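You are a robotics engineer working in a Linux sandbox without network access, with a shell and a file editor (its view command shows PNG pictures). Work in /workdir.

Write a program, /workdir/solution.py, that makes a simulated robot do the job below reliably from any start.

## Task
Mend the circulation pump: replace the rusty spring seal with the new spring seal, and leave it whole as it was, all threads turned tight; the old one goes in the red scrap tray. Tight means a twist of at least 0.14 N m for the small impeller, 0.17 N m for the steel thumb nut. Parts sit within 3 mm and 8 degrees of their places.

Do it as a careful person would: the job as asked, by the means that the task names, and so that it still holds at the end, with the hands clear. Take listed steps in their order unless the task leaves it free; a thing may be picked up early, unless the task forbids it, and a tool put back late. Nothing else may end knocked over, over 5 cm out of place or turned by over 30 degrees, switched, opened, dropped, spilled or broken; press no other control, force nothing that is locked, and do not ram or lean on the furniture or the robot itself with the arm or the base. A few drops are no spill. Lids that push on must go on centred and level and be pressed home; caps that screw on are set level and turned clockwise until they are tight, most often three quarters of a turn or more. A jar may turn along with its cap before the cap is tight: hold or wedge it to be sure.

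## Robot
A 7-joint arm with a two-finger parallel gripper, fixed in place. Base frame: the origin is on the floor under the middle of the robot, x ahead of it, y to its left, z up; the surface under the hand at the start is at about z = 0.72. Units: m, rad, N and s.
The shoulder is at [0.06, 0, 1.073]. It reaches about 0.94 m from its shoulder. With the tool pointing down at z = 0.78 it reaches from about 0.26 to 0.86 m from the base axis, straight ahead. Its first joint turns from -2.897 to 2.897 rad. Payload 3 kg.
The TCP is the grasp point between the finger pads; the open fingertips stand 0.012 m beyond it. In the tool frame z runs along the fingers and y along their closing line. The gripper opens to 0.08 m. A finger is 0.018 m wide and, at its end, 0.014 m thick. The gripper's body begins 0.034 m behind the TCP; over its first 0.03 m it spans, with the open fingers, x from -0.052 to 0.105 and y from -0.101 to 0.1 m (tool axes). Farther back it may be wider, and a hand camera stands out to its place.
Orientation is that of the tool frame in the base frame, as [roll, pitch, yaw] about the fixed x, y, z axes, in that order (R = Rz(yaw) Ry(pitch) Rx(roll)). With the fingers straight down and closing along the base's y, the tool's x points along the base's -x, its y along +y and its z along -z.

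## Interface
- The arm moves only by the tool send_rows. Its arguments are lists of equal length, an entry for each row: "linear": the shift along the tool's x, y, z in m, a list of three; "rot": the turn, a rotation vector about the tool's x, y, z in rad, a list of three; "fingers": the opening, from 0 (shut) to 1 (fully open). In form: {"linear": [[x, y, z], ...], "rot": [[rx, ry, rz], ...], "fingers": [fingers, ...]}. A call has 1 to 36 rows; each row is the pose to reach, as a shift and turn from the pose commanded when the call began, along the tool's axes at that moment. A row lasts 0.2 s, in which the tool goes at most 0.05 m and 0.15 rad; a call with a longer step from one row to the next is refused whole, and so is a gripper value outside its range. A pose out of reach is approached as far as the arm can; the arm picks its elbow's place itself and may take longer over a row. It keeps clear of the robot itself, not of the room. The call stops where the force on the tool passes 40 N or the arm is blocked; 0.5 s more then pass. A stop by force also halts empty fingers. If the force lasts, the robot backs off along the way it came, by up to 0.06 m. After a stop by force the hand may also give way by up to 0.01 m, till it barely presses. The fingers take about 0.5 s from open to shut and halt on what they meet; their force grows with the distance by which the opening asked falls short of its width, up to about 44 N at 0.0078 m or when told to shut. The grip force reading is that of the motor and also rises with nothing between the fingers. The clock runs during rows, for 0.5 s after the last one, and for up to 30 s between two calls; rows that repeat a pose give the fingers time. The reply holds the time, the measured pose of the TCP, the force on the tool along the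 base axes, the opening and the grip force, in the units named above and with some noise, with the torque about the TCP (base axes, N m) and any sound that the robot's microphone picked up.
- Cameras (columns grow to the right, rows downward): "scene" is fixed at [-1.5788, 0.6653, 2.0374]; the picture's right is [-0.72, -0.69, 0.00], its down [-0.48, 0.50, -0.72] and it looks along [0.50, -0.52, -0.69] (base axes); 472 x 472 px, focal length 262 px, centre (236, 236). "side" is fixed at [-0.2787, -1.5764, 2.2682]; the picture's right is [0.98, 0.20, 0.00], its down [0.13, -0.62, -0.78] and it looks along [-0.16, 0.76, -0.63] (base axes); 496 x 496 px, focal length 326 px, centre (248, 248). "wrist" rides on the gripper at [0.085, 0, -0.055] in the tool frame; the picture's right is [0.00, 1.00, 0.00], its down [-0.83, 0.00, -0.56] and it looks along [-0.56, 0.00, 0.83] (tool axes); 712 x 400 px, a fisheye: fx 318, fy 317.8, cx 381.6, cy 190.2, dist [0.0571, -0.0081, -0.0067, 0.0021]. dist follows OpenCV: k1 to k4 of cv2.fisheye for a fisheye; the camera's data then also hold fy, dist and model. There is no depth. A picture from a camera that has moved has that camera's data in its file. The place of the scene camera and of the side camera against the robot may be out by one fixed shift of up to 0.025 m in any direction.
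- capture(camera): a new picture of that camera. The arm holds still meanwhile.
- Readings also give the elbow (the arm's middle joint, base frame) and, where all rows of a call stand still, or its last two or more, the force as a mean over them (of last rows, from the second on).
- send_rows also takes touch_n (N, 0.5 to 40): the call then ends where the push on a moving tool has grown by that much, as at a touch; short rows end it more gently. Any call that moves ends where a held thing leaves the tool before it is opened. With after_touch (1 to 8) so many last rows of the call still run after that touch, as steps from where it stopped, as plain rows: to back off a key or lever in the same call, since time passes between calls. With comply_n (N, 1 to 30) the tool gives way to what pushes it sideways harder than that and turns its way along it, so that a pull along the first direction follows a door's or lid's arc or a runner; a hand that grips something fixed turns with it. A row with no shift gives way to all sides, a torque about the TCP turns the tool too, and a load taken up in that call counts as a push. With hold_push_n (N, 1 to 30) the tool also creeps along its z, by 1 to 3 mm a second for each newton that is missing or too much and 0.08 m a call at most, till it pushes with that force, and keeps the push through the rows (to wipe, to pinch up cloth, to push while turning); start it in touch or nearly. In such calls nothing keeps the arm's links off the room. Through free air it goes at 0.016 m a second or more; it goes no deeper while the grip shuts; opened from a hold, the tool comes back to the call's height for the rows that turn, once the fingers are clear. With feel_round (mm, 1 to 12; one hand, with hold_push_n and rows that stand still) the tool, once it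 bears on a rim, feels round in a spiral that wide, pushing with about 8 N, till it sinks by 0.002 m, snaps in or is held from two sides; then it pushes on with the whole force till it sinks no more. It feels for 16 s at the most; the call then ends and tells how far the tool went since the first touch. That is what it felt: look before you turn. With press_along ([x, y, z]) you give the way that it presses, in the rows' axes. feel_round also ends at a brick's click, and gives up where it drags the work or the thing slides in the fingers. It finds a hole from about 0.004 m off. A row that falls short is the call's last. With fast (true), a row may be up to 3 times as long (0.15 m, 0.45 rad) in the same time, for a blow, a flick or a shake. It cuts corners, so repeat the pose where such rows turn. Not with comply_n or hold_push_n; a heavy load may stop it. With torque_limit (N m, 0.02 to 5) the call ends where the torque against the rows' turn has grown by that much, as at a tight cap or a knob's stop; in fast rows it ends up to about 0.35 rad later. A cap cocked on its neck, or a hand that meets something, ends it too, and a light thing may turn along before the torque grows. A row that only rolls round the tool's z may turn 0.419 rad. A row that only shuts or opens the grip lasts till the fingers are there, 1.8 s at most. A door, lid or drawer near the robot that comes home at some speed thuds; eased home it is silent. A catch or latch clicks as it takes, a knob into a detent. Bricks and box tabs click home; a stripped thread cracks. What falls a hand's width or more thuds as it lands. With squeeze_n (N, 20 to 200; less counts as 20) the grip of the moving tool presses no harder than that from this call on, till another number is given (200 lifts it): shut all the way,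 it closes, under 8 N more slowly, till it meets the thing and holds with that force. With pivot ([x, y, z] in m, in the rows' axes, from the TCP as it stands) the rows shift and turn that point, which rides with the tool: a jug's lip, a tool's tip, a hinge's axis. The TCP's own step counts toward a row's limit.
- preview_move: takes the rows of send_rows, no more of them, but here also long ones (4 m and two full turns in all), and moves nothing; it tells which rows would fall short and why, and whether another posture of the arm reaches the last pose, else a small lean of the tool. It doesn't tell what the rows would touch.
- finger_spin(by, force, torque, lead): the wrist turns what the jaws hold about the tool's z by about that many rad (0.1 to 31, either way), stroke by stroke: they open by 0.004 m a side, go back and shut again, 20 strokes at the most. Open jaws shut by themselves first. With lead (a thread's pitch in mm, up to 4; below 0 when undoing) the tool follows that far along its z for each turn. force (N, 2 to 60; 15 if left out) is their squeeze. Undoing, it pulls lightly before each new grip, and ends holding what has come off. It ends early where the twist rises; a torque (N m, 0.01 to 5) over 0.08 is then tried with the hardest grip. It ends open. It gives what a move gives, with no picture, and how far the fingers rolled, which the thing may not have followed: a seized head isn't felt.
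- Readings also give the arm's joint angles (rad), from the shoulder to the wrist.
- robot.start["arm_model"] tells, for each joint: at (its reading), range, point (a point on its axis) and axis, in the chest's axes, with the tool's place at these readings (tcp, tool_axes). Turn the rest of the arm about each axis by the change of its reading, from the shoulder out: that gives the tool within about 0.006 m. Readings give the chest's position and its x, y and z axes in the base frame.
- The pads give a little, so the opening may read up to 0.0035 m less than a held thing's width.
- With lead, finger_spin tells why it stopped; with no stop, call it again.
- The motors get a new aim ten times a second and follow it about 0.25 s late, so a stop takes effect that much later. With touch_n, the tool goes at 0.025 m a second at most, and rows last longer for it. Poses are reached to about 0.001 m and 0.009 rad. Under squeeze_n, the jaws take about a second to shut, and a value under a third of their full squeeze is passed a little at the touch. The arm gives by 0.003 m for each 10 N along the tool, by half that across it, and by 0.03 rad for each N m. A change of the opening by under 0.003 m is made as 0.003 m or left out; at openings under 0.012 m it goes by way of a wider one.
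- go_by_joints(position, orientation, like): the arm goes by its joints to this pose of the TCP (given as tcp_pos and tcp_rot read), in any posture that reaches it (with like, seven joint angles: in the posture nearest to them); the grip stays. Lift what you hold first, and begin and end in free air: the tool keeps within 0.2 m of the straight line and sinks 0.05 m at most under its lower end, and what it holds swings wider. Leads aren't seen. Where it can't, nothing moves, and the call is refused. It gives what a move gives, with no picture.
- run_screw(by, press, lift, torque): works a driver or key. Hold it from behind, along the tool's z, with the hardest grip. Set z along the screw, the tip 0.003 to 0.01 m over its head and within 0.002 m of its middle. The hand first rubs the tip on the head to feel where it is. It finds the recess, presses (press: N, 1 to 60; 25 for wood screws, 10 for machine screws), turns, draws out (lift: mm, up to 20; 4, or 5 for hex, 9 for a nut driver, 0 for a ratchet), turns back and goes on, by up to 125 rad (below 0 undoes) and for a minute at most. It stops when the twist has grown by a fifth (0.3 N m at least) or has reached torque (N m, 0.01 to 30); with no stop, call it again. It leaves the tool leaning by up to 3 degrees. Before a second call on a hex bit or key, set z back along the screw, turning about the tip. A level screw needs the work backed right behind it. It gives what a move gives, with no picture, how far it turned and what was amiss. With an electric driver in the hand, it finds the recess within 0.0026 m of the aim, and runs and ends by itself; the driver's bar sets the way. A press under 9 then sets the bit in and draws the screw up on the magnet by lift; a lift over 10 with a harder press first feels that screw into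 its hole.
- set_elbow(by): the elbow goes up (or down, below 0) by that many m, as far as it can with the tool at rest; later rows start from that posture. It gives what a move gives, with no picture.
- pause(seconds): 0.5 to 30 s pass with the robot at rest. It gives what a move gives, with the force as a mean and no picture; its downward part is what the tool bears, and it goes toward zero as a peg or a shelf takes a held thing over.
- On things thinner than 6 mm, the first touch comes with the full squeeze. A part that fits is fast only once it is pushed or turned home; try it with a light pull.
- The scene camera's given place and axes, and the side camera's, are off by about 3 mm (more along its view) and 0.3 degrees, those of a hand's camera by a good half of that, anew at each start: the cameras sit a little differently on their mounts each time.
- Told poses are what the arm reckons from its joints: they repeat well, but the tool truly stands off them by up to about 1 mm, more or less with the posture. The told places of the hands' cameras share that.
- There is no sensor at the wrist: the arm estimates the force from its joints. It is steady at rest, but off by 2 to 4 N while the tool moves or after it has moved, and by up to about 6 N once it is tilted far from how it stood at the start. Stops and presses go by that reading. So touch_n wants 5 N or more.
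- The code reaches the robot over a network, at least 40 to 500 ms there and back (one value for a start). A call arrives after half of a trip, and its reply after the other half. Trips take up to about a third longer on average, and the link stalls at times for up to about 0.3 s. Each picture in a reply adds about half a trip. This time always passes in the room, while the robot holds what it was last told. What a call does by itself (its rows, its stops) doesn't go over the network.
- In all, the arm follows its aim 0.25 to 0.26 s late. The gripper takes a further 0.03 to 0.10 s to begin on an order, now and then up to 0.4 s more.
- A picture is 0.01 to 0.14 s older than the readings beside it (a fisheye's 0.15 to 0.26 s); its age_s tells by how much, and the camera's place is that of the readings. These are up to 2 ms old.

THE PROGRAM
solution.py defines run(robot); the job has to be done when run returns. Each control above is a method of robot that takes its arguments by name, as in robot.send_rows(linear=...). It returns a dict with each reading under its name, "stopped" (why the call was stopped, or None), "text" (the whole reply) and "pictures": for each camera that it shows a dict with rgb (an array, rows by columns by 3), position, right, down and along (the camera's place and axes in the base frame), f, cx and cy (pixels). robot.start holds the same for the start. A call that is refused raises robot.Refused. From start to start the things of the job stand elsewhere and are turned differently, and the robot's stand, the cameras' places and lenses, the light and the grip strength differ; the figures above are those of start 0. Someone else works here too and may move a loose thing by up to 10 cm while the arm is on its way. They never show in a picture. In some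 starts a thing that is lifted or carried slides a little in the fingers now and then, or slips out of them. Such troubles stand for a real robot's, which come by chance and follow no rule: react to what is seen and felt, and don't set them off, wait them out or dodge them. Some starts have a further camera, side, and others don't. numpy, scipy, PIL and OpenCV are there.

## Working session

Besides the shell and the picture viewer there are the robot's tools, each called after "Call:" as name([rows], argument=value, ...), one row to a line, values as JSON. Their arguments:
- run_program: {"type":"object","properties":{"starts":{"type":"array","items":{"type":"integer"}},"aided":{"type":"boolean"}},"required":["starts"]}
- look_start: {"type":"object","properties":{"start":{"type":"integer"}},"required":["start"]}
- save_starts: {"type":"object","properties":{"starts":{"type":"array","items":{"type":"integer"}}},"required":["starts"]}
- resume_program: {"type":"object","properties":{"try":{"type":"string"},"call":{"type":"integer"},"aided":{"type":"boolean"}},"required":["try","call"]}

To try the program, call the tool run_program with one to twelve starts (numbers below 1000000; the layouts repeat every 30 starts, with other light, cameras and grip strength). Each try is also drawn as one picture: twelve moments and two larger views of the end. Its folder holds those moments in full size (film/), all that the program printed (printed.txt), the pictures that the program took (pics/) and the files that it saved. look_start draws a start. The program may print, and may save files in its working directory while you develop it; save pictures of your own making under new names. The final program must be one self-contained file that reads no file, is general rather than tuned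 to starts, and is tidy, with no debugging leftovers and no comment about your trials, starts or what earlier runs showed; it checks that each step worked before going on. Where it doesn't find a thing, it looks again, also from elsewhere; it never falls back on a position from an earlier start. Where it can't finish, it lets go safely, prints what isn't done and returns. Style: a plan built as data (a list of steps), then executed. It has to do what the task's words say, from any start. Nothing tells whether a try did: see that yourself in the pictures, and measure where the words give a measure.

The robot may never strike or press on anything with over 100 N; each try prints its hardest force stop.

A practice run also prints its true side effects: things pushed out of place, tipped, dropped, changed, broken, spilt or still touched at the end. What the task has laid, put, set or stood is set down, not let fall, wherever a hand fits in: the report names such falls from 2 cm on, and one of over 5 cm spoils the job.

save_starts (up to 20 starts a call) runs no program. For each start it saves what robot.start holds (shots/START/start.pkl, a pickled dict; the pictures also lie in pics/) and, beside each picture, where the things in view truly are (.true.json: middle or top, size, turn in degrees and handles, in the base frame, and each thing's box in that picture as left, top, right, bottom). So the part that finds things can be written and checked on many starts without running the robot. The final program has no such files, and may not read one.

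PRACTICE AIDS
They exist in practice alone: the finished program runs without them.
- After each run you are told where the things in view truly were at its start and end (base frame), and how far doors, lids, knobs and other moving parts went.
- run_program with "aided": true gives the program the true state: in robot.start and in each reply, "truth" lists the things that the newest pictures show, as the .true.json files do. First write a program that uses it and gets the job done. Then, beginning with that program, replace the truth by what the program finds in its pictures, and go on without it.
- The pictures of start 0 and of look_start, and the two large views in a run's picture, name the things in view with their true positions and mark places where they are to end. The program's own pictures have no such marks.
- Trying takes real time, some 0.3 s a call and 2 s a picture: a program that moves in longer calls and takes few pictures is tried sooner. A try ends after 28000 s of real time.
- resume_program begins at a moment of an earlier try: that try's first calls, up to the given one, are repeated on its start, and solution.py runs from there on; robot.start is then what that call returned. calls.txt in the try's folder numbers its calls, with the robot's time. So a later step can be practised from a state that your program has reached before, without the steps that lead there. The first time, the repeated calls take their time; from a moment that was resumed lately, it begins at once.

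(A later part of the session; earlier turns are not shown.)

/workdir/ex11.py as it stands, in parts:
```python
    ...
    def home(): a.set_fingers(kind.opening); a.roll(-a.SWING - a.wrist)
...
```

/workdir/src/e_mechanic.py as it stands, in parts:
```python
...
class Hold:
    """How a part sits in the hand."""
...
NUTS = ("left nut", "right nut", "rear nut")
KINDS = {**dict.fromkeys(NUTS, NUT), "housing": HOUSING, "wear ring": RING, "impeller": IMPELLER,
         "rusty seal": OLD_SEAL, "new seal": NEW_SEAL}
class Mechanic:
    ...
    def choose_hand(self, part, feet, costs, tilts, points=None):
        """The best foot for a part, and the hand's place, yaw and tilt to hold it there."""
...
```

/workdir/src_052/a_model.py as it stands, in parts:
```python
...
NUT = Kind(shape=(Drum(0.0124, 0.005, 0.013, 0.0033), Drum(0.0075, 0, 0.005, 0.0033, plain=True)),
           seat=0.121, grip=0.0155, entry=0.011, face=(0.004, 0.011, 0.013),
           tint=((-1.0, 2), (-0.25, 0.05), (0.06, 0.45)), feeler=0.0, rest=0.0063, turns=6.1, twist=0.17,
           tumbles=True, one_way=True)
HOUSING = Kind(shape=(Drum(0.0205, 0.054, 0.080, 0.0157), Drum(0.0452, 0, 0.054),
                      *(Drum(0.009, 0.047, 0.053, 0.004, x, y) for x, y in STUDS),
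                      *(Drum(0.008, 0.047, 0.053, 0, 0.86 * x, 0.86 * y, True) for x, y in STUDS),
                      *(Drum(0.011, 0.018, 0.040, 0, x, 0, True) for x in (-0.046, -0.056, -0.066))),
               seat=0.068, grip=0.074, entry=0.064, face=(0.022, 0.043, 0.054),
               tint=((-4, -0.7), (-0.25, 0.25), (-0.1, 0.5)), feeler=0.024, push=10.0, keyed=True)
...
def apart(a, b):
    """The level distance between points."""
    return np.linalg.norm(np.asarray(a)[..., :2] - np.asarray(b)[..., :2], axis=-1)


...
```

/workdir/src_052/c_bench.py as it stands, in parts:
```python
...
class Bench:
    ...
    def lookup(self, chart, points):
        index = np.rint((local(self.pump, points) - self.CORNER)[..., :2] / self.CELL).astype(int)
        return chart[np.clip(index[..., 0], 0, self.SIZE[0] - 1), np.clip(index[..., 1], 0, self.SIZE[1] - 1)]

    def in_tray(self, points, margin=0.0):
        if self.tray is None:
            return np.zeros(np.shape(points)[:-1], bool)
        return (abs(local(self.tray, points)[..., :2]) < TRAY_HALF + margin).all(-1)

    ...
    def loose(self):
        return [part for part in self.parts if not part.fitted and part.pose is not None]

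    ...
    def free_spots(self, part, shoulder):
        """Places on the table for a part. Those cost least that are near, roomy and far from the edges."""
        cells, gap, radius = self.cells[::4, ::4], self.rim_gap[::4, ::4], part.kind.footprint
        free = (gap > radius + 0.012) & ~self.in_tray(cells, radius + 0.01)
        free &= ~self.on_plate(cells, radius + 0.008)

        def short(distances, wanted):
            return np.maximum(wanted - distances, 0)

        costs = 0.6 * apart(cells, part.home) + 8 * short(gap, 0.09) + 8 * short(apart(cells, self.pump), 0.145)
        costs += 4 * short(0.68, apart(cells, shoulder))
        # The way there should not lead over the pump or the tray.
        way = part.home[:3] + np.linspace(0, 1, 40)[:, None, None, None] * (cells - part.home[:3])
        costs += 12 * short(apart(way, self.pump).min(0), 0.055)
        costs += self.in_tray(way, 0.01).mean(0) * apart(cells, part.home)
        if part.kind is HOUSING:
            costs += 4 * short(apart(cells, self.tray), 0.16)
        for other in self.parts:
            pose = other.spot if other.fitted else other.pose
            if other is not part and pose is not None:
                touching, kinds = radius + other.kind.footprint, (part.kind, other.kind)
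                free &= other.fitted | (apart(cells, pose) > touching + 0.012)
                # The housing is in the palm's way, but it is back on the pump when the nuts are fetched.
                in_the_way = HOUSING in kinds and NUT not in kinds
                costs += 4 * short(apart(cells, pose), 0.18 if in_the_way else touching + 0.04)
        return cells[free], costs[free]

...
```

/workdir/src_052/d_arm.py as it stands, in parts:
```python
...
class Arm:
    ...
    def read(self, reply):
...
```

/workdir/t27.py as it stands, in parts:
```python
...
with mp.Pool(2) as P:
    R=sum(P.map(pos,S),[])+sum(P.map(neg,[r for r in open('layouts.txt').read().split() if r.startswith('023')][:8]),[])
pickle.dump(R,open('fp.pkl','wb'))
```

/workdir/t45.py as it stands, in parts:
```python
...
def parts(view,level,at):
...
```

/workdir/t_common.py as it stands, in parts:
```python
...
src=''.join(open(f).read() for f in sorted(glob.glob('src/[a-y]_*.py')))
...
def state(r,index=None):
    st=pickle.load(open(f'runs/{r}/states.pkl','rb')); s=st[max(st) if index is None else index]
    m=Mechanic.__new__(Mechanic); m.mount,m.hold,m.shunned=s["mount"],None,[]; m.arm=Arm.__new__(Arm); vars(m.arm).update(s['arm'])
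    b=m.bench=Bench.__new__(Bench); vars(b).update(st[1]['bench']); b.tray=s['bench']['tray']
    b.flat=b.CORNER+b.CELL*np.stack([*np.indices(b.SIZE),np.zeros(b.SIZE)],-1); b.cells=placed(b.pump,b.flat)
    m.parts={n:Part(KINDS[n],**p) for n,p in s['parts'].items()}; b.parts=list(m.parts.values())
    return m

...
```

```bash
cd /workdir; cat > t50.py <<'EOF'
import sys
import t_common
from t_common import *
w=float(sys.argv[1])
if w:
    s2=t_common.src.replace("                in_the_way = HOUSING in kinds","                costs += %s * (not other.fitted) * (apart(way, pose) < touching).mean(0) * apart(cells, part.home)\n                in_the_way = HOUSING in kinds"%w)
    assert s2!=t_common.src
    exec(compile(s2,'main','exec'),vars(t_common)); globals().update({k:v for k,v in vars(t_common).items() if not k.startswith('__')})
runs=open('layouts.txt').read().split()
tot={}
for r in runs:
    try: m=state(r,1)
    except Exception as e: continue
    b=m.bench
    for name in (*NUTS,'housing','wear ring','impeller'):
        p=m.parts[name]; k=p.kind; p.fitted=False; p.pose=None
        m.hold=Hold(p,np.array([0,0,k.grip]),0.0,0.0)
        if k.keyed: m.arm.yaw=m.arm.yaw; m.hold.turn=0.0
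        feet,costs=b.free_spots(p,m.arm.shoulder); foot,_,yaw,_=m.choose_hand(p,feet,costs,[0.0]); m.hold=None
        way=p.home[:3]+np.linspace(0,1,60)[:,None]*(foot-p.home[:3]); L=apart(foot,p.home)
        over=np.zeros(60,bool)
        for o in b.loose(): over|=apart(way,o.pose)<k.footprint+o.kind.footprint
        tray=b.in_tray(way,k.footprint)
        p.pose=np.array([*foot,yaw])
        tot.setdefault('nut' if k is NUT else name,[]).append([L,over.mean()*L,tray.mean()*L,(over|tray).mean()*L,b.lookup(b.rim_gap,foot)])
for n,v in tot.items(): print(w,n,'len/over parts/over tray/either/rim gap',np.round(1000*np.mean(v,0)),'min gap',round(1000*np.min(v,0)[4]),len(v))
EOF
(python3 t50.py 0 > a.txt & python3 t50.py 2 > b.txt; wait); cat a.txt b.txt; rm a.txt b.txt
```

```text
0.0 nut len/over parts/over tray/either/rim gap [149.   9.   3.  13. 106.] min gap 66 78
0.0 housing len/over parts/over tray/either/rim gap [165.  16.   7.  18.  86.] min gap 78 26
0.0 wear ring len/over parts/over tray/either/rim gap [234.  47.  15.  59.  98.] min gap 54 26
0.0 impeller len/over parts/over tray/either/rim gap [284.  97.  42. 122. 100.] min gap 84 26
2.0 nut len/over parts/over tray/either/rim gap [145.   2.   4.   6. 106.] min gap 42 78
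2.0 housing len/over parts/over tray/either/rim gap [143.   0.   0.   0.  84.] min gap 78 26
2.0 wear ring len/over parts/over tray/either/rim gap [212.  21.  14.  36.  96.] min gap 54 26
2.0 impeller len/over parts/over tray/either/rim gap [236.  44.  26.  68. 104.] min gap 42 26
```

```bash
cd /workdir; ls; cat build.sh; wc -l src/* solution.py; diff -r src_052 src
```

```text
base.py
build.sh
dev_wrap.py
e1.py
ed.py
ex1.py
ex10.py
ex11.py
ex12.py
ex13.py
ex14.py
ex15.py
ex16.py
ex17.py
ex18.py
ex19.py
ex2.py
ex3.py
ex4.py
ex5.py
ex6.py
ex7.py
ex8.py
ex9.py
final_032.py
final_035.py
final_052.py
fp.pkl
layouts.txt
lg.sh
mounts.pkl
pics
post.pkl
probe.py
probe2.py
runs
scores.pkl
shots
sl.sh
solution.py
src
src_018
src_022
src_023
src_027
src_029
src_030
src_031
src_032
src_035
src_046
src_049
src_052
start0
summ.py
summ2.py
t1.py
t10.py
t11.py
t12.py
t13.py
t14.py
t15.py
t16.py
t17.py
t18.py
t19.py
t2.py
t20.py
t21.py
t22.py
t23.py
t24.py
t25.py
t26.py
t27.py
t28.py
t29.py
t3.py
t30.py
t31.py
t32.py
t33.py
t34.py
t35.py
t36.py
t37.py
t38.py
t4.py
t40.py
t41.py
t41_0.txt
t41_1.txt
t42.py
t43.py
t43.txt
t44.py
t44a.txt
t44b.txt
t45.py
t46.py
t47.py
t48.py
t49.py
t5.py
t50.py
t6.py
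t7.py
t8.py
t9.py
t_common.py
v
vw.py
#!/bin/bash
# usage: build.sh final | build.sh dev [RESUME] [LAST] [experiment file]
cd /workdir
cat src/[a-y]_*.py | python3 -c "
import sys,re
s=sys.stdin.read(); s=re.sub(r'\n+(# -{64})', r'\n\n\n\1', s); sys.stdout.write(s.rstrip('\n')+'\n')" > solution.py
if [ "$1" = dev ]; then
  printf "\nRESUME = ${2:-None}\nLAST = ${3:-None}\nEXPERIMENT = None\n" >> solution.py
  cat dev_wrap.py >> solution.py
  [ -n "$4" ] && cat $4 >> solution.py
fi
python3 -c "import ast;ast.parse(open('solution.py').read())"; python3 -m pyflakes solution.py 2>/dev/null | head; wc -l solution.py
   200 src/a_model.py
   222 src/b_vision.py
   271 src/c_bench.py
   174 src/d_arm.py
   636 src/e_mechanic.py
    38 src/f_plan.py
  1549 solution.py
  3090 total
diff -r src_052/b_vision.py src/b_vision.py
173c173
<     plate = ring_mean(seen * ramp(blue, 0.2, 0.45), 0.04, 0.09, cell)
---
>     plate = ring_mean(seen * ramp(blue, 0.17, 0.4), 0.04, 0.09, cell)
177c177
<     drum *= 1 - ring_mean(black * seen, 0.075, 0.1, cell)
---
>     drum *= (1 - ring_mean(black * seen, 0.075, 0.1, cell)) * (ring_mean(seen, 0, 0.04, cell) > 0.3)
182c182
<     near = np.indices((9, 9)).reshape(2, -1).T - 4
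---
>     near = np.indices((17, 17)).reshape(2, -1).T - 8
184c184
<     for peak in peaks(drum, 15, 4):
---
>     for peak in peaks(drum, 15, 12):
```

```bash
cd /workdir; cat src/a_model.py src/b_vision.py
```

```text
"""Mends the circulation pump: strips it, swaps the spring seal, builds it up and tightens it.

The wrist camera finds the pump and every loose part; touch confirms heights and twist.
Lengths are in m. A pose is [x, y, z, yaw] of a part's underside; a tipped part has a pitch too.
"""
from contextlib import suppress
from dataclasses import dataclass
from itertools import product
from typing import NamedTuple

import cv2
import numpy as np
from scipy import ndimage
from scipy.optimize import least_squares
from scipy.spatial.transform import Rotation

UP = np.array([0.0, 0.0, 1.0])
TABLE_GUESS = 0.72
FINGERTIP = 0.012
FULL_OPENING = 0.08


class Setback(Exception):
    """A step has gone wrong."""


class Cramped(Setback):
    """There is no room for the hand."""


class Slipped(Setback):
    """The held part has left the fingers."""


# ---------------------------------------------------------------- shapes

class Drum(NamedTuple):
    """An upright cylinder in a part's own frame; a plain one shows no edges while the part stands."""
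    radius: float
    bottom: float
    top: float
    bore: float = 0.0
    x: float = 0.0
    y: float = 0.0
    plain: bool = False


STUD_ANGLES = np.radians([125.0, -125.0, 0.0])
STUDS = 0.058 * np.c_[np.cos(STUD_ANGLES), np.sin(STUD_ANGLES)]

JIG = (Drum(0.049, 0, 0.074), Drum(0.005, 0, 0.099),
       *(Drum(0.009, 0.06, 0.068, 0, x, y) for x, y in STUDS),
       *(Drum(0.003, 0, 0.132, 0, x, y) for x, y in STUDS))
PLATE_HALF, PLATE_TOP = 0.068, 0.007
TRAY_HALF, TRAY_FLOOR, TRAY_RIM = np.array([0.06, 0.05]), 0.004, 0.03


class Kind(NamedTuple):
    """What is known of a sort of part. It is gripped by the first drum of its shape."""
    shape: tuple
    seat: float            # its underside over the table when it is fitted
    grip: float            # the TCP over its underside
    entry: float           # the height over the seat below which it may meet the pump
    face: tuple            # inner radius, outer radius and height of a face of even colour
    tint: tuple            # that face's lightness, redness and blueness against the table (from, to)
    feeler: float          # the opening at which the fingertips land on its top
    rest: float = 0.0      # the height over the seat at which its thread or push fit begins
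    turns: float = 0.0     # of its thread
    twist: float = 0.0     # N m that count as tight
    headroom: float = 0.0  # how much higher it is gripped to spin it down, lest the fingertips drag on it
    push: float = 7.0      # N with which it is pressed home
    keyed: bool = False    # its yaw matters
    tumbles: bool = False  # it may lie on its side after a fall
    one_way: bool = False  # or upside down, which for it is not the same as upright

    @property
    def width(self):
        return 2 * self.shape[0].radius

    @property
    def height(self):
        return self.shape[0].top

    @property
    def footprint(self):
        return max(drum.radius for drum in self.shape)

    @property
    def opening(self):
        return self.width + 0.01

    def grip_height(self, tilt):
        """The TCP over the underside, with the corners of tilted fingers clear of the ground."""
        return np.maximum(self.grip, 0.0015 + FINGERTIP * np.cos(tilt) + 0.0105 * abs(np.sin(tilt)))


NUT = Kind(shape=(Drum(0.0124, 0.005, 0.013, 0.0033), Drum(0.0075, 0, 0.005, 0.0033, plain=True)),
           seat=0.121, grip=0.0155, entry=0.011, face=(0.004, 0.011, 0.013),
           tint=((-1.0, 2), (-0.25, 0.05), (0.06, 0.45)), feeler=0.0, rest=0.0063, turns=6.1, twist=0.17,
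           tumbles=True, one_way=True)
HOUSING = Kind(shape=(Drum(0.0205, 0.054, 0.080, 0.0157), Drum(0.0452, 0, 0.054),
                      *(Drum(0.009, 0.047, 0.053, 0.004, x, y) for x, y in STUDS),
                      *(Drum(0.008, 0.047, 0.053, 0, 0.86 * x, 0.86 * y, True) for x, y in STUDS),
                      *(Drum(0.011, 0.018, 0.040, 0, x, 0, True) for x in (-0.046, -0.056, -0.066))),
               seat=0.068, grip=0.074, entry=0.064, face=(0.022, 0.043, 0.054),
               tint=((-4, -0.7), (-0.25, 0.25), (-0.1, 0.5)), feeler=0.024, push=10.0, keyed=True)
RING = Kind(shape=(Drum(0.0193, 0, 0.0084, 0.0155),),
            seat=0.1074, grip=0.0135, entry=0.011, face=(0.0155, 0.019, 0.0084),
            tint=((-1.5, 2), (0.0, 0.45), (-3, -0.25)), feeler=0.034)
IMPELLER = Kind(shape=(Drum(0.015, 0.0205, 0.031, 0.0115), Drum(0.0282, 0.0076, 0.019)),
                seat=0.087, grip=0.0335, entry=0.012, face=(0.017, 0.027, 0.02),
                tint=((-0.7, 2), (-0.15, 0.05), (0.035, 0.3)), feeler=0.013, rest=0.0045, turns=3.2, twist=0.14,
                headroom=0.0025)
NEW_SEAL = Kind(shape=(Drum(0.0113, 0, 0.016, 0.005),),
                seat=0.071, grip=0.0165, entry=0.028, face=(0.005, 0.0095, 0.016),
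                tint=((-1.2, 2), (-3, -0.13), (0.28, 3)), feeler=0.015, rest=0.016, push=22.0, tumbles=True)
OLD_SEAL = NEW_SEAL._replace(tint=((-4, -0.5), (-0.2, 0.5), (-0.4, 0.4)))


@dataclass(eq=False)
class Part:
    kind: Kind
    home: np.ndarray         # its pose in the whole pump
    pose: np.ndarray = None  # where it was last seen; None while it is held or lost
    fitted: bool = True      # it is on its stud, shaft or seat
    fallen: bool = False     # it may not be upright
    spot: np.ndarray = None  # a place on the table that is kept for it


def heading(angle):
    """The level unit vector(s) at this angle from the base's x."""
    return np.stack([np.cos(angle), np.sin(angle), np.zeros_like(angle)], -1)


def wrap(angle):
    return (angle + np.pi) % (2 * np.pi) - np.pi


def tipped(pose):
    return len(pose) > 4


def lying(pose):
    """On its side, not upside down."""
    return tipped(pose) and pose[4] < 2


def axes_of(pose):
    return Rotation.from_euler("ZY", [pose[3], pose[4] if tipped(pose) else 0]).as_matrix()


def placed(pose, points):
    """Points of a thing's own frame, in the room."""
    return pose[:3] + np.asarray(points) @ axes_of(pose).T


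def local(pose, points):
    """Points of the room, in a thing's own frame."""
    return (np.asarray(points) - pose[:3]) @ axes_of(pose)


def apart(a, b):
    """The level distance between points."""
    return np.linalg.norm(np.asarray(a)[..., :2] - np.asarray(b)[..., :2], axis=-1)


def tool_axes(yaw, tilt=0.0):
    """The tool pointing down, its camera looking towards yaw; tilt swings the fingers that way."""
    angles = np.stack(np.broadcast_arrays(yaw, -np.asarray(tilt)), -1)
    return Rotation.from_euler("ZY", angles).as_matrix() @ np.diag([-1.0, 1.0, -1.0])


def circle(radius, count=24):
    return radius * heading(np.arange(count) * 2 * np.pi / count)


def hand_boxes(opening):
    """The fingers, the palm and the camera as boxes (low corner, high corner) in the tool frame."""
    w = opening / 2
    finger = [((-0.010, w, -0.010), (0.010, w + 0.015, FINGERTIP)),
              ((-0.011, w + 0.004, -0.036), (0.011, w + 0.026, -0.010))]
    mirrored = [((a[0], -b[1], a[2]), (b[0], -a[1], b[2])) for a, b in finger]
    body = [((-0.021, -0.102, -0.075), (0.021, 0.102, -0.034)),
            ((-0.034, -0.109, -0.130), (0.034, 0.109, -0.075)),
            ((0.000, -0.024, -0.130), (0.110, 0.024, -0.047))]
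    return np.array(finger + mirrored + body)


def hand_points(opening):
    """Points all over the hand and the wrist, and where the fingertips pass as they shut, in the tool frame."""
    passed = opening / 2 - np.array([0.003, 0.006, 0.009])
    points = [list(product((-0.008, 0, 0.008), (*passed, *-passed), [FINGERTIP]))]
    for low, high in hand_boxes(opening):
        counts = np.ceil((high - low) / 0.009).astype(int)
        index = np.indices(counts + 1).reshape(3, -1).T
        points.append(low + (high - low) * index[((index == 0) | (index == counts)).any(1)] / counts)
    wrist = [(0.033, 0.046), (0.043, 0.046), *((0.053, back) for back in np.arange(0.046, 0.1, 0.009)),
             *((0.058, back) for back in np.arange(0.1, 0.16, 0.01)),
             *((0.070, back) for back in np.arange(0.16, 0.31, 0.03))]
    return np.concatenate(points + [circle(radius, 48) - back * UP for radius, back in wrist])
# ---------------------------------------------------------------- pictures

class View:
    """A wrist picture that is read at points of the room."""

    def __init__(self, picture, tcp, axes, opening, mount):
        self.picture, self.tcp, self.axes, self.opening = picture, tcp, axes, opening
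        log = np.log(np.asarray(picture["rgb"], np.float32) + 12)
        # Channels: lightness, redness, blueness.
        mix = np.float32([[1 / 3, 1 / 3, 1 / 3], [1, -1, 0], [-0.5, -0.5, 1]])
        self.colour = cv2.GaussianBlur(log @ mix.T, (0, 0), 0.9)
        self.slopes = [cv2.Sobel(self.colour, cv2.CV_32F, *way, scale=1 / 8) for way in ((1, 0), (0, 1))]
        self.set_mount(mount)

    def set_mount(self, mount):
        """Corrects the camera's told place by a shift and a turn in its own axes."""
        told = np.array([self.picture[key] for key in ("right", "down", "along")], float)
        self.eye = np.asarray(self.picture["position"], float) + mount[:3] @ told
        self.frame = Rotation.from_rotvec(mount[3:]).as_matrix() @ told

    def pixels(self, points):
        lens = self.picture
        x, y, z = np.moveaxis((points - self.eye) @ self.frame.T, -1, 0)
        radius = np.hypot(x, y) + 1e-12
        angle = np.minimum(np.arctan2(radius, z), 1.4)
        bent = angle * np.polyval([*lens["dist"][::-1], 1], angle ** 2) / radius
        return np.stack([lens["cx"] + lens["f"] * bent * x, lens["cy"] + lens["fy"] * bent * y], -1)

    def sees(self, points):
        """Which points lie inside the picture and are not behind the fingers."""
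        pixels, lens = self.pixels(points), self.picture
        seen = ((pixels > 2) & (pixels < np.array(self.colour.shape[1::-1]) - 3)).all(-1)
        seen &= np.hypot(pixels[..., 0] - lens["cx"], pixels[..., 1] - lens["cy"]) < 1.14 * lens["f"]
        eye = (self.eye - self.tcp) @ self.axes
        ray = (points - self.eye) @ self.axes + 1e-9
        for low, high in hand_boxes(self.opening)[:5]:
            a, b = (low - eye) / ray, (high - eye) / ray
            enter, leave = np.minimum(a, b).max(-1), np.maximum(a, b).min(-1)
            seen &= (enter > leave) | (enter > 0.99) | (leave < 0)
        return seen

    @staticmethod
    def sample(image, pixels):
        count = pixels.size // 2
        rows = np.resize(pixels.astype(np.float32), (count // 1024 + 1, 1024, 2))
        values = cv2.remap(image, rows, None, cv2.INTER_LINEAR).reshape(-1, 3)
        return values[:count].reshape(*pixels.shape[:-1], 3)

    def colours(self, points):
        return self.sample(self.colour, self.pixels(points))

    def edges(self, points, tangents):
        """How fast the colour changes across and along the given lines."""
        pixels = self.pixels(points)
        way = self.pixels(points + 1e-4 * tangents) - pixels
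        way /= np.linalg.norm(way, axis=-1, keepdims=True) + 1e-12
        dx, dy = (self.sample(slope, pixels) for slope in self.slopes)
        across, along = dx * way[..., 1:] - dy * way[..., :1], dx * way[..., :1] + dy * way[..., 1:]
        return np.linalg.norm(across, axis=-1), np.linalg.norm(along, axis=-1)


def hidden(points, eye, shape, pose):
    """Which points have the shape between them and the eye."""
    points = local(pose, points)
    ray = local(pose, eye) - points
    covered = np.zeros(points.shape[:-1], bool)
    for drum in shape:
        ends = [np.clip((z - points[..., 2]) / ray[..., 2], 0, 1) for z in (drum.bottom + 3e-4, drum.top - 3e-4)]
        low, high = np.minimum(*ends), np.maximum(*ends)
        offset, flat = [drum.x, drum.y] - points[..., :2], ray[..., :2]
        nearest = np.clip((offset * flat).sum(-1) / ((flat ** 2).sum(-1) + 1e-12), low, high)
        gap = np.linalg.norm(offset - nearest[..., None] * flat, axis=-1)
        covered |= (high > low) & (gap < drum.radius - 3e-4)
    return covered


def outline(view, shape, pose):
    """Points and tangents of the rims and flanks that the view shows of a shape."""
    points, tangents, eye = [], [], local(pose, view.eye)
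    for drum in (drum for drum in shape if tipped(pose) or not drum.plain):
        middle = np.array([drum.x, drum.y, 0])
        near_end = drum.top if eye[2] > drum.bottom else drum.bottom
        for radius, z in ((drum.radius, drum.top), (drum.radius, drum.bottom), (drum.bore, near_end)):
            angles = np.linspace(0, 2 * np.pi, int(min(radius / 2.5e-4, 90)), endpoint=False)
            points.append(middle + radius * heading(angles) + z * UP)
            tangents.append(heading(angles + np.pi / 2))
        dx, dy, _ = eye - middle
        if np.hypot(dx, dy) > 1.5 * drum.radius:
            heights = np.arange(drum.bottom + 0.001, drum.top, 0.002)[:, None] * UP
            for side in (-1, 1):
                angle = np.arctan2(dy, dx) + side * np.arccos(drum.radius / np.hypot(dx, dy))
                points.append(middle + drum.radius * heading(angle) + heights)
                tangents.append(np.tile(UP, (len(heights), 1)))
    points, tangents = placed(pose, np.concatenate(points)), np.concatenate(tangents) @ axes_of(pose).T
    facing = ~hidden(points, view.eye, shape, pose)
    shown = facing & view.sees(points)
    return points[shown], tangents[shown], shown.sum() / max(facing.sum(), 1)


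def fit(view, shape, pose, reach, free="xy", turn=0.1):
    """Slides the outline of a shape onto the picture's edges.

    free names the entries of the pose that may change (w is the yaw), by about reach or turn.
    Gives the best pose and how well it matches, from 0 (not at all) to 1.
    """
    pose = np.array(pose, float)
    columns = ["xyzw".index(name) for name in free]
    span = np.array([reach, reach, reach, turn])
    while True:
        points, tangents, share = outline(view, shape, pose)
        if share < 0.4:
            return pose, 0.0
        if span[0] < 2e-4:
            across, along = view.edges(points, tangents)
            return pose, float(np.mean((across ** 2 - along ** 2) / (across ** 2 + along ** 2 + 4e-4)))
        count = max(2, int(np.ceil(span[0] / 9e-4)))
        steps = np.zeros(((2 * count + 1) ** len(free), 4))
        steps[:, columns] = np.indices([2 * count + 1] * len(free)).reshape(len(free), -1).T - count
        steps *= span / count
        cos, sin = np.cos(steps[:, None, 3:]), np.sin(steps[:, None, 3:])

        def turned(vectors):
            level = vectors * [1, 1, 0]
            return vectors + (cos - 1) * level + sin * np.cross(UP, level)

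        moved = pose[:3] + steps[:, None, :3] + turned(points - pose[:3])
        across, along = view.edges(moved, turned(tangents))
        pose[:4] += steps[np.argmax(np.sqrt(np.maximum(across - 0.5 * along, 0) + 0.01).sum(1))]
        span = span / count * 0.8


def fit_fallen(view, shape, pose, reach):
    """The same for a shape that may have to be turned a little, too."""
    return fit(view, shape, fit(view, shape, pose, reach)[0], 0.0018, "xyw", 0.13)


def floor_grid(centre, half, cell, z):
    """A level square of points about a centre."""
    steps = np.arange(-half, half + cell / 2, cell)
    x, y = np.meshgrid(centre[0] + steps, centre[1] + steps, indexing="ij")
    return np.stack([x, y, np.full_like(x, z)], -1)


def ramp(values, zero, one):
    return np.clip((values - zero) / (one - zero), 0, 1)


def ring_mean(image, inner, outer, cell):
    """The mean of a map over a ring about each cell."""
    count = int(np.ceil(outer / cell))
    radius = cell * np.hypot(*np.mgrid[-count:count + 1, -count:count + 1])
    ring = ((radius >= inner) & (radius <= outer)).astype(np.float32)
    return cv2.filter2D(image.astype(np.float32), -1, ring / ring.sum(), borderType=cv2.BORDER_CONSTANT)


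def peaks(score, size, count):
    """The indices of the highest local maxima of a map."""
    where = np.argwhere(score == ndimage.maximum_filter(score, size))
    return [tuple(index) for index in where[np.argsort(-score[tuple(where.T)])[:count]]]


def spot_pump(view, level):
    """Looks for a black drum with three grey nuts over a blue plate. Gives a rough pose and a score."""
    cell = 0.003
    usual = np.median(view.colour[40:-80, 150:-100].reshape(-1, 3), axis=0)

    def layer(height):
        points = floor_grid(view.tcp, 0.66, cell, level + height)
        light, red, blue = np.moveaxis(view.colours(points) - usual, -1, 0)
        return points, light, red, blue, view.sees(points)

    _, light, red, blue, seen = layer(0.007)
    plate = ring_mean(seen * ramp(blue, 0.17, 0.4), 0.04, 0.09, cell)
    _, light, red, blue, seen = layer(0.122)
    black = np.where(seen, ramp(light, -0.6, -1.0) * ramp(blue, 0.55, 0.35), 0.5)
    drum = ring_mean(black, 0.018, 0.04, cell) * np.minimum(plate / 0.16, 1)
    drum *= (1 - ring_mean(black * seen, 0.075, 0.1, cell)) * (ring_mean(seen, 0, 0.04, cell) > 0.3)
    points, light, red, blue, seen = layer(0.134)
    grey = np.where(seen, ramp(light, -0.8, -0.4) * ramp(blue, -0.04, 0.06) * ramp(blue, 0.5, 0.35), 0.3)
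    nut = ring_mean(grey, 0, 0.01, cell) - 0.6 * ring_mean(grey, 0.016, 0.022, cell)
    best, yaws = (None, 0.0), np.radians(np.arange(-180, 180, 2.0))
    near = np.indices((17, 17)).reshape(2, -1).T - 8
    arms = np.rint(heading(yaws[:, None] + STUD_ANGLES)[..., :2] * 0.058 / cell).astype(int)
    for peak in peaks(drum, 15, 12):
        centres = np.clip(peak + near, 21, len(nut) - 22)
        at = centres[:, None, None] + arms
        score = nut[at[..., 0], at[..., 1]].mean(-1) * drum[tuple(centres.T)][:, None]
        i, j = np.unravel_index(np.argmax(score), score.shape)
        if score[i, j] > best[1]:
            best = np.array([*points[tuple(centres[i])][:2], level, yaws[j]]), float(score[i, j])
    return best


def calibrate(views, pump):
    """Finds the pump's pose and the camera's mounting error from the nuts in several views.

    Gives both, and the largest miss of a well-seen nut in pixels.
    """
    tops = np.c_[STUDS, [0.134] * 3]
    mount = np.zeros(6)
    for reach in (0.012, 0.002):
        sightings = []
        for view in views:
            view.set_mount(mount)
            for stud, top in enumerate(placed(pump, tops)):
                pose, match = fit(view, NUT.shape, [*(top - 0.013 * UP), 0], reach)
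                if match > 0.3:
                    sightings.append((view, stud, view.pixels(pose[:3] + 0.013 * UP)))

        def misses(unknown):
            guess = placed(np.array([*unknown[:2], pump[2], unknown[2]]), tops)
            for view in views:
                view.set_mount(unknown[3:])
            off = [view.pixels(guess[stud]) - pixel for view, stud, pixel in sightings]
            return np.r_[np.ravel(off), unknown[3:6] / 0.004, unknown[6:] / 0.006]

        found = least_squares(misses, np.r_[pump[[0, 1, 3]], mount], loss="soft_l1", x_scale=0.001).x
        pump, mount = np.array([*found[:2], pump[2], found[2]]), found[3:]
    off = np.linalg.norm(misses(found)[:-6].reshape(-1, 2), axis=1)
    return pump, mount, off
```

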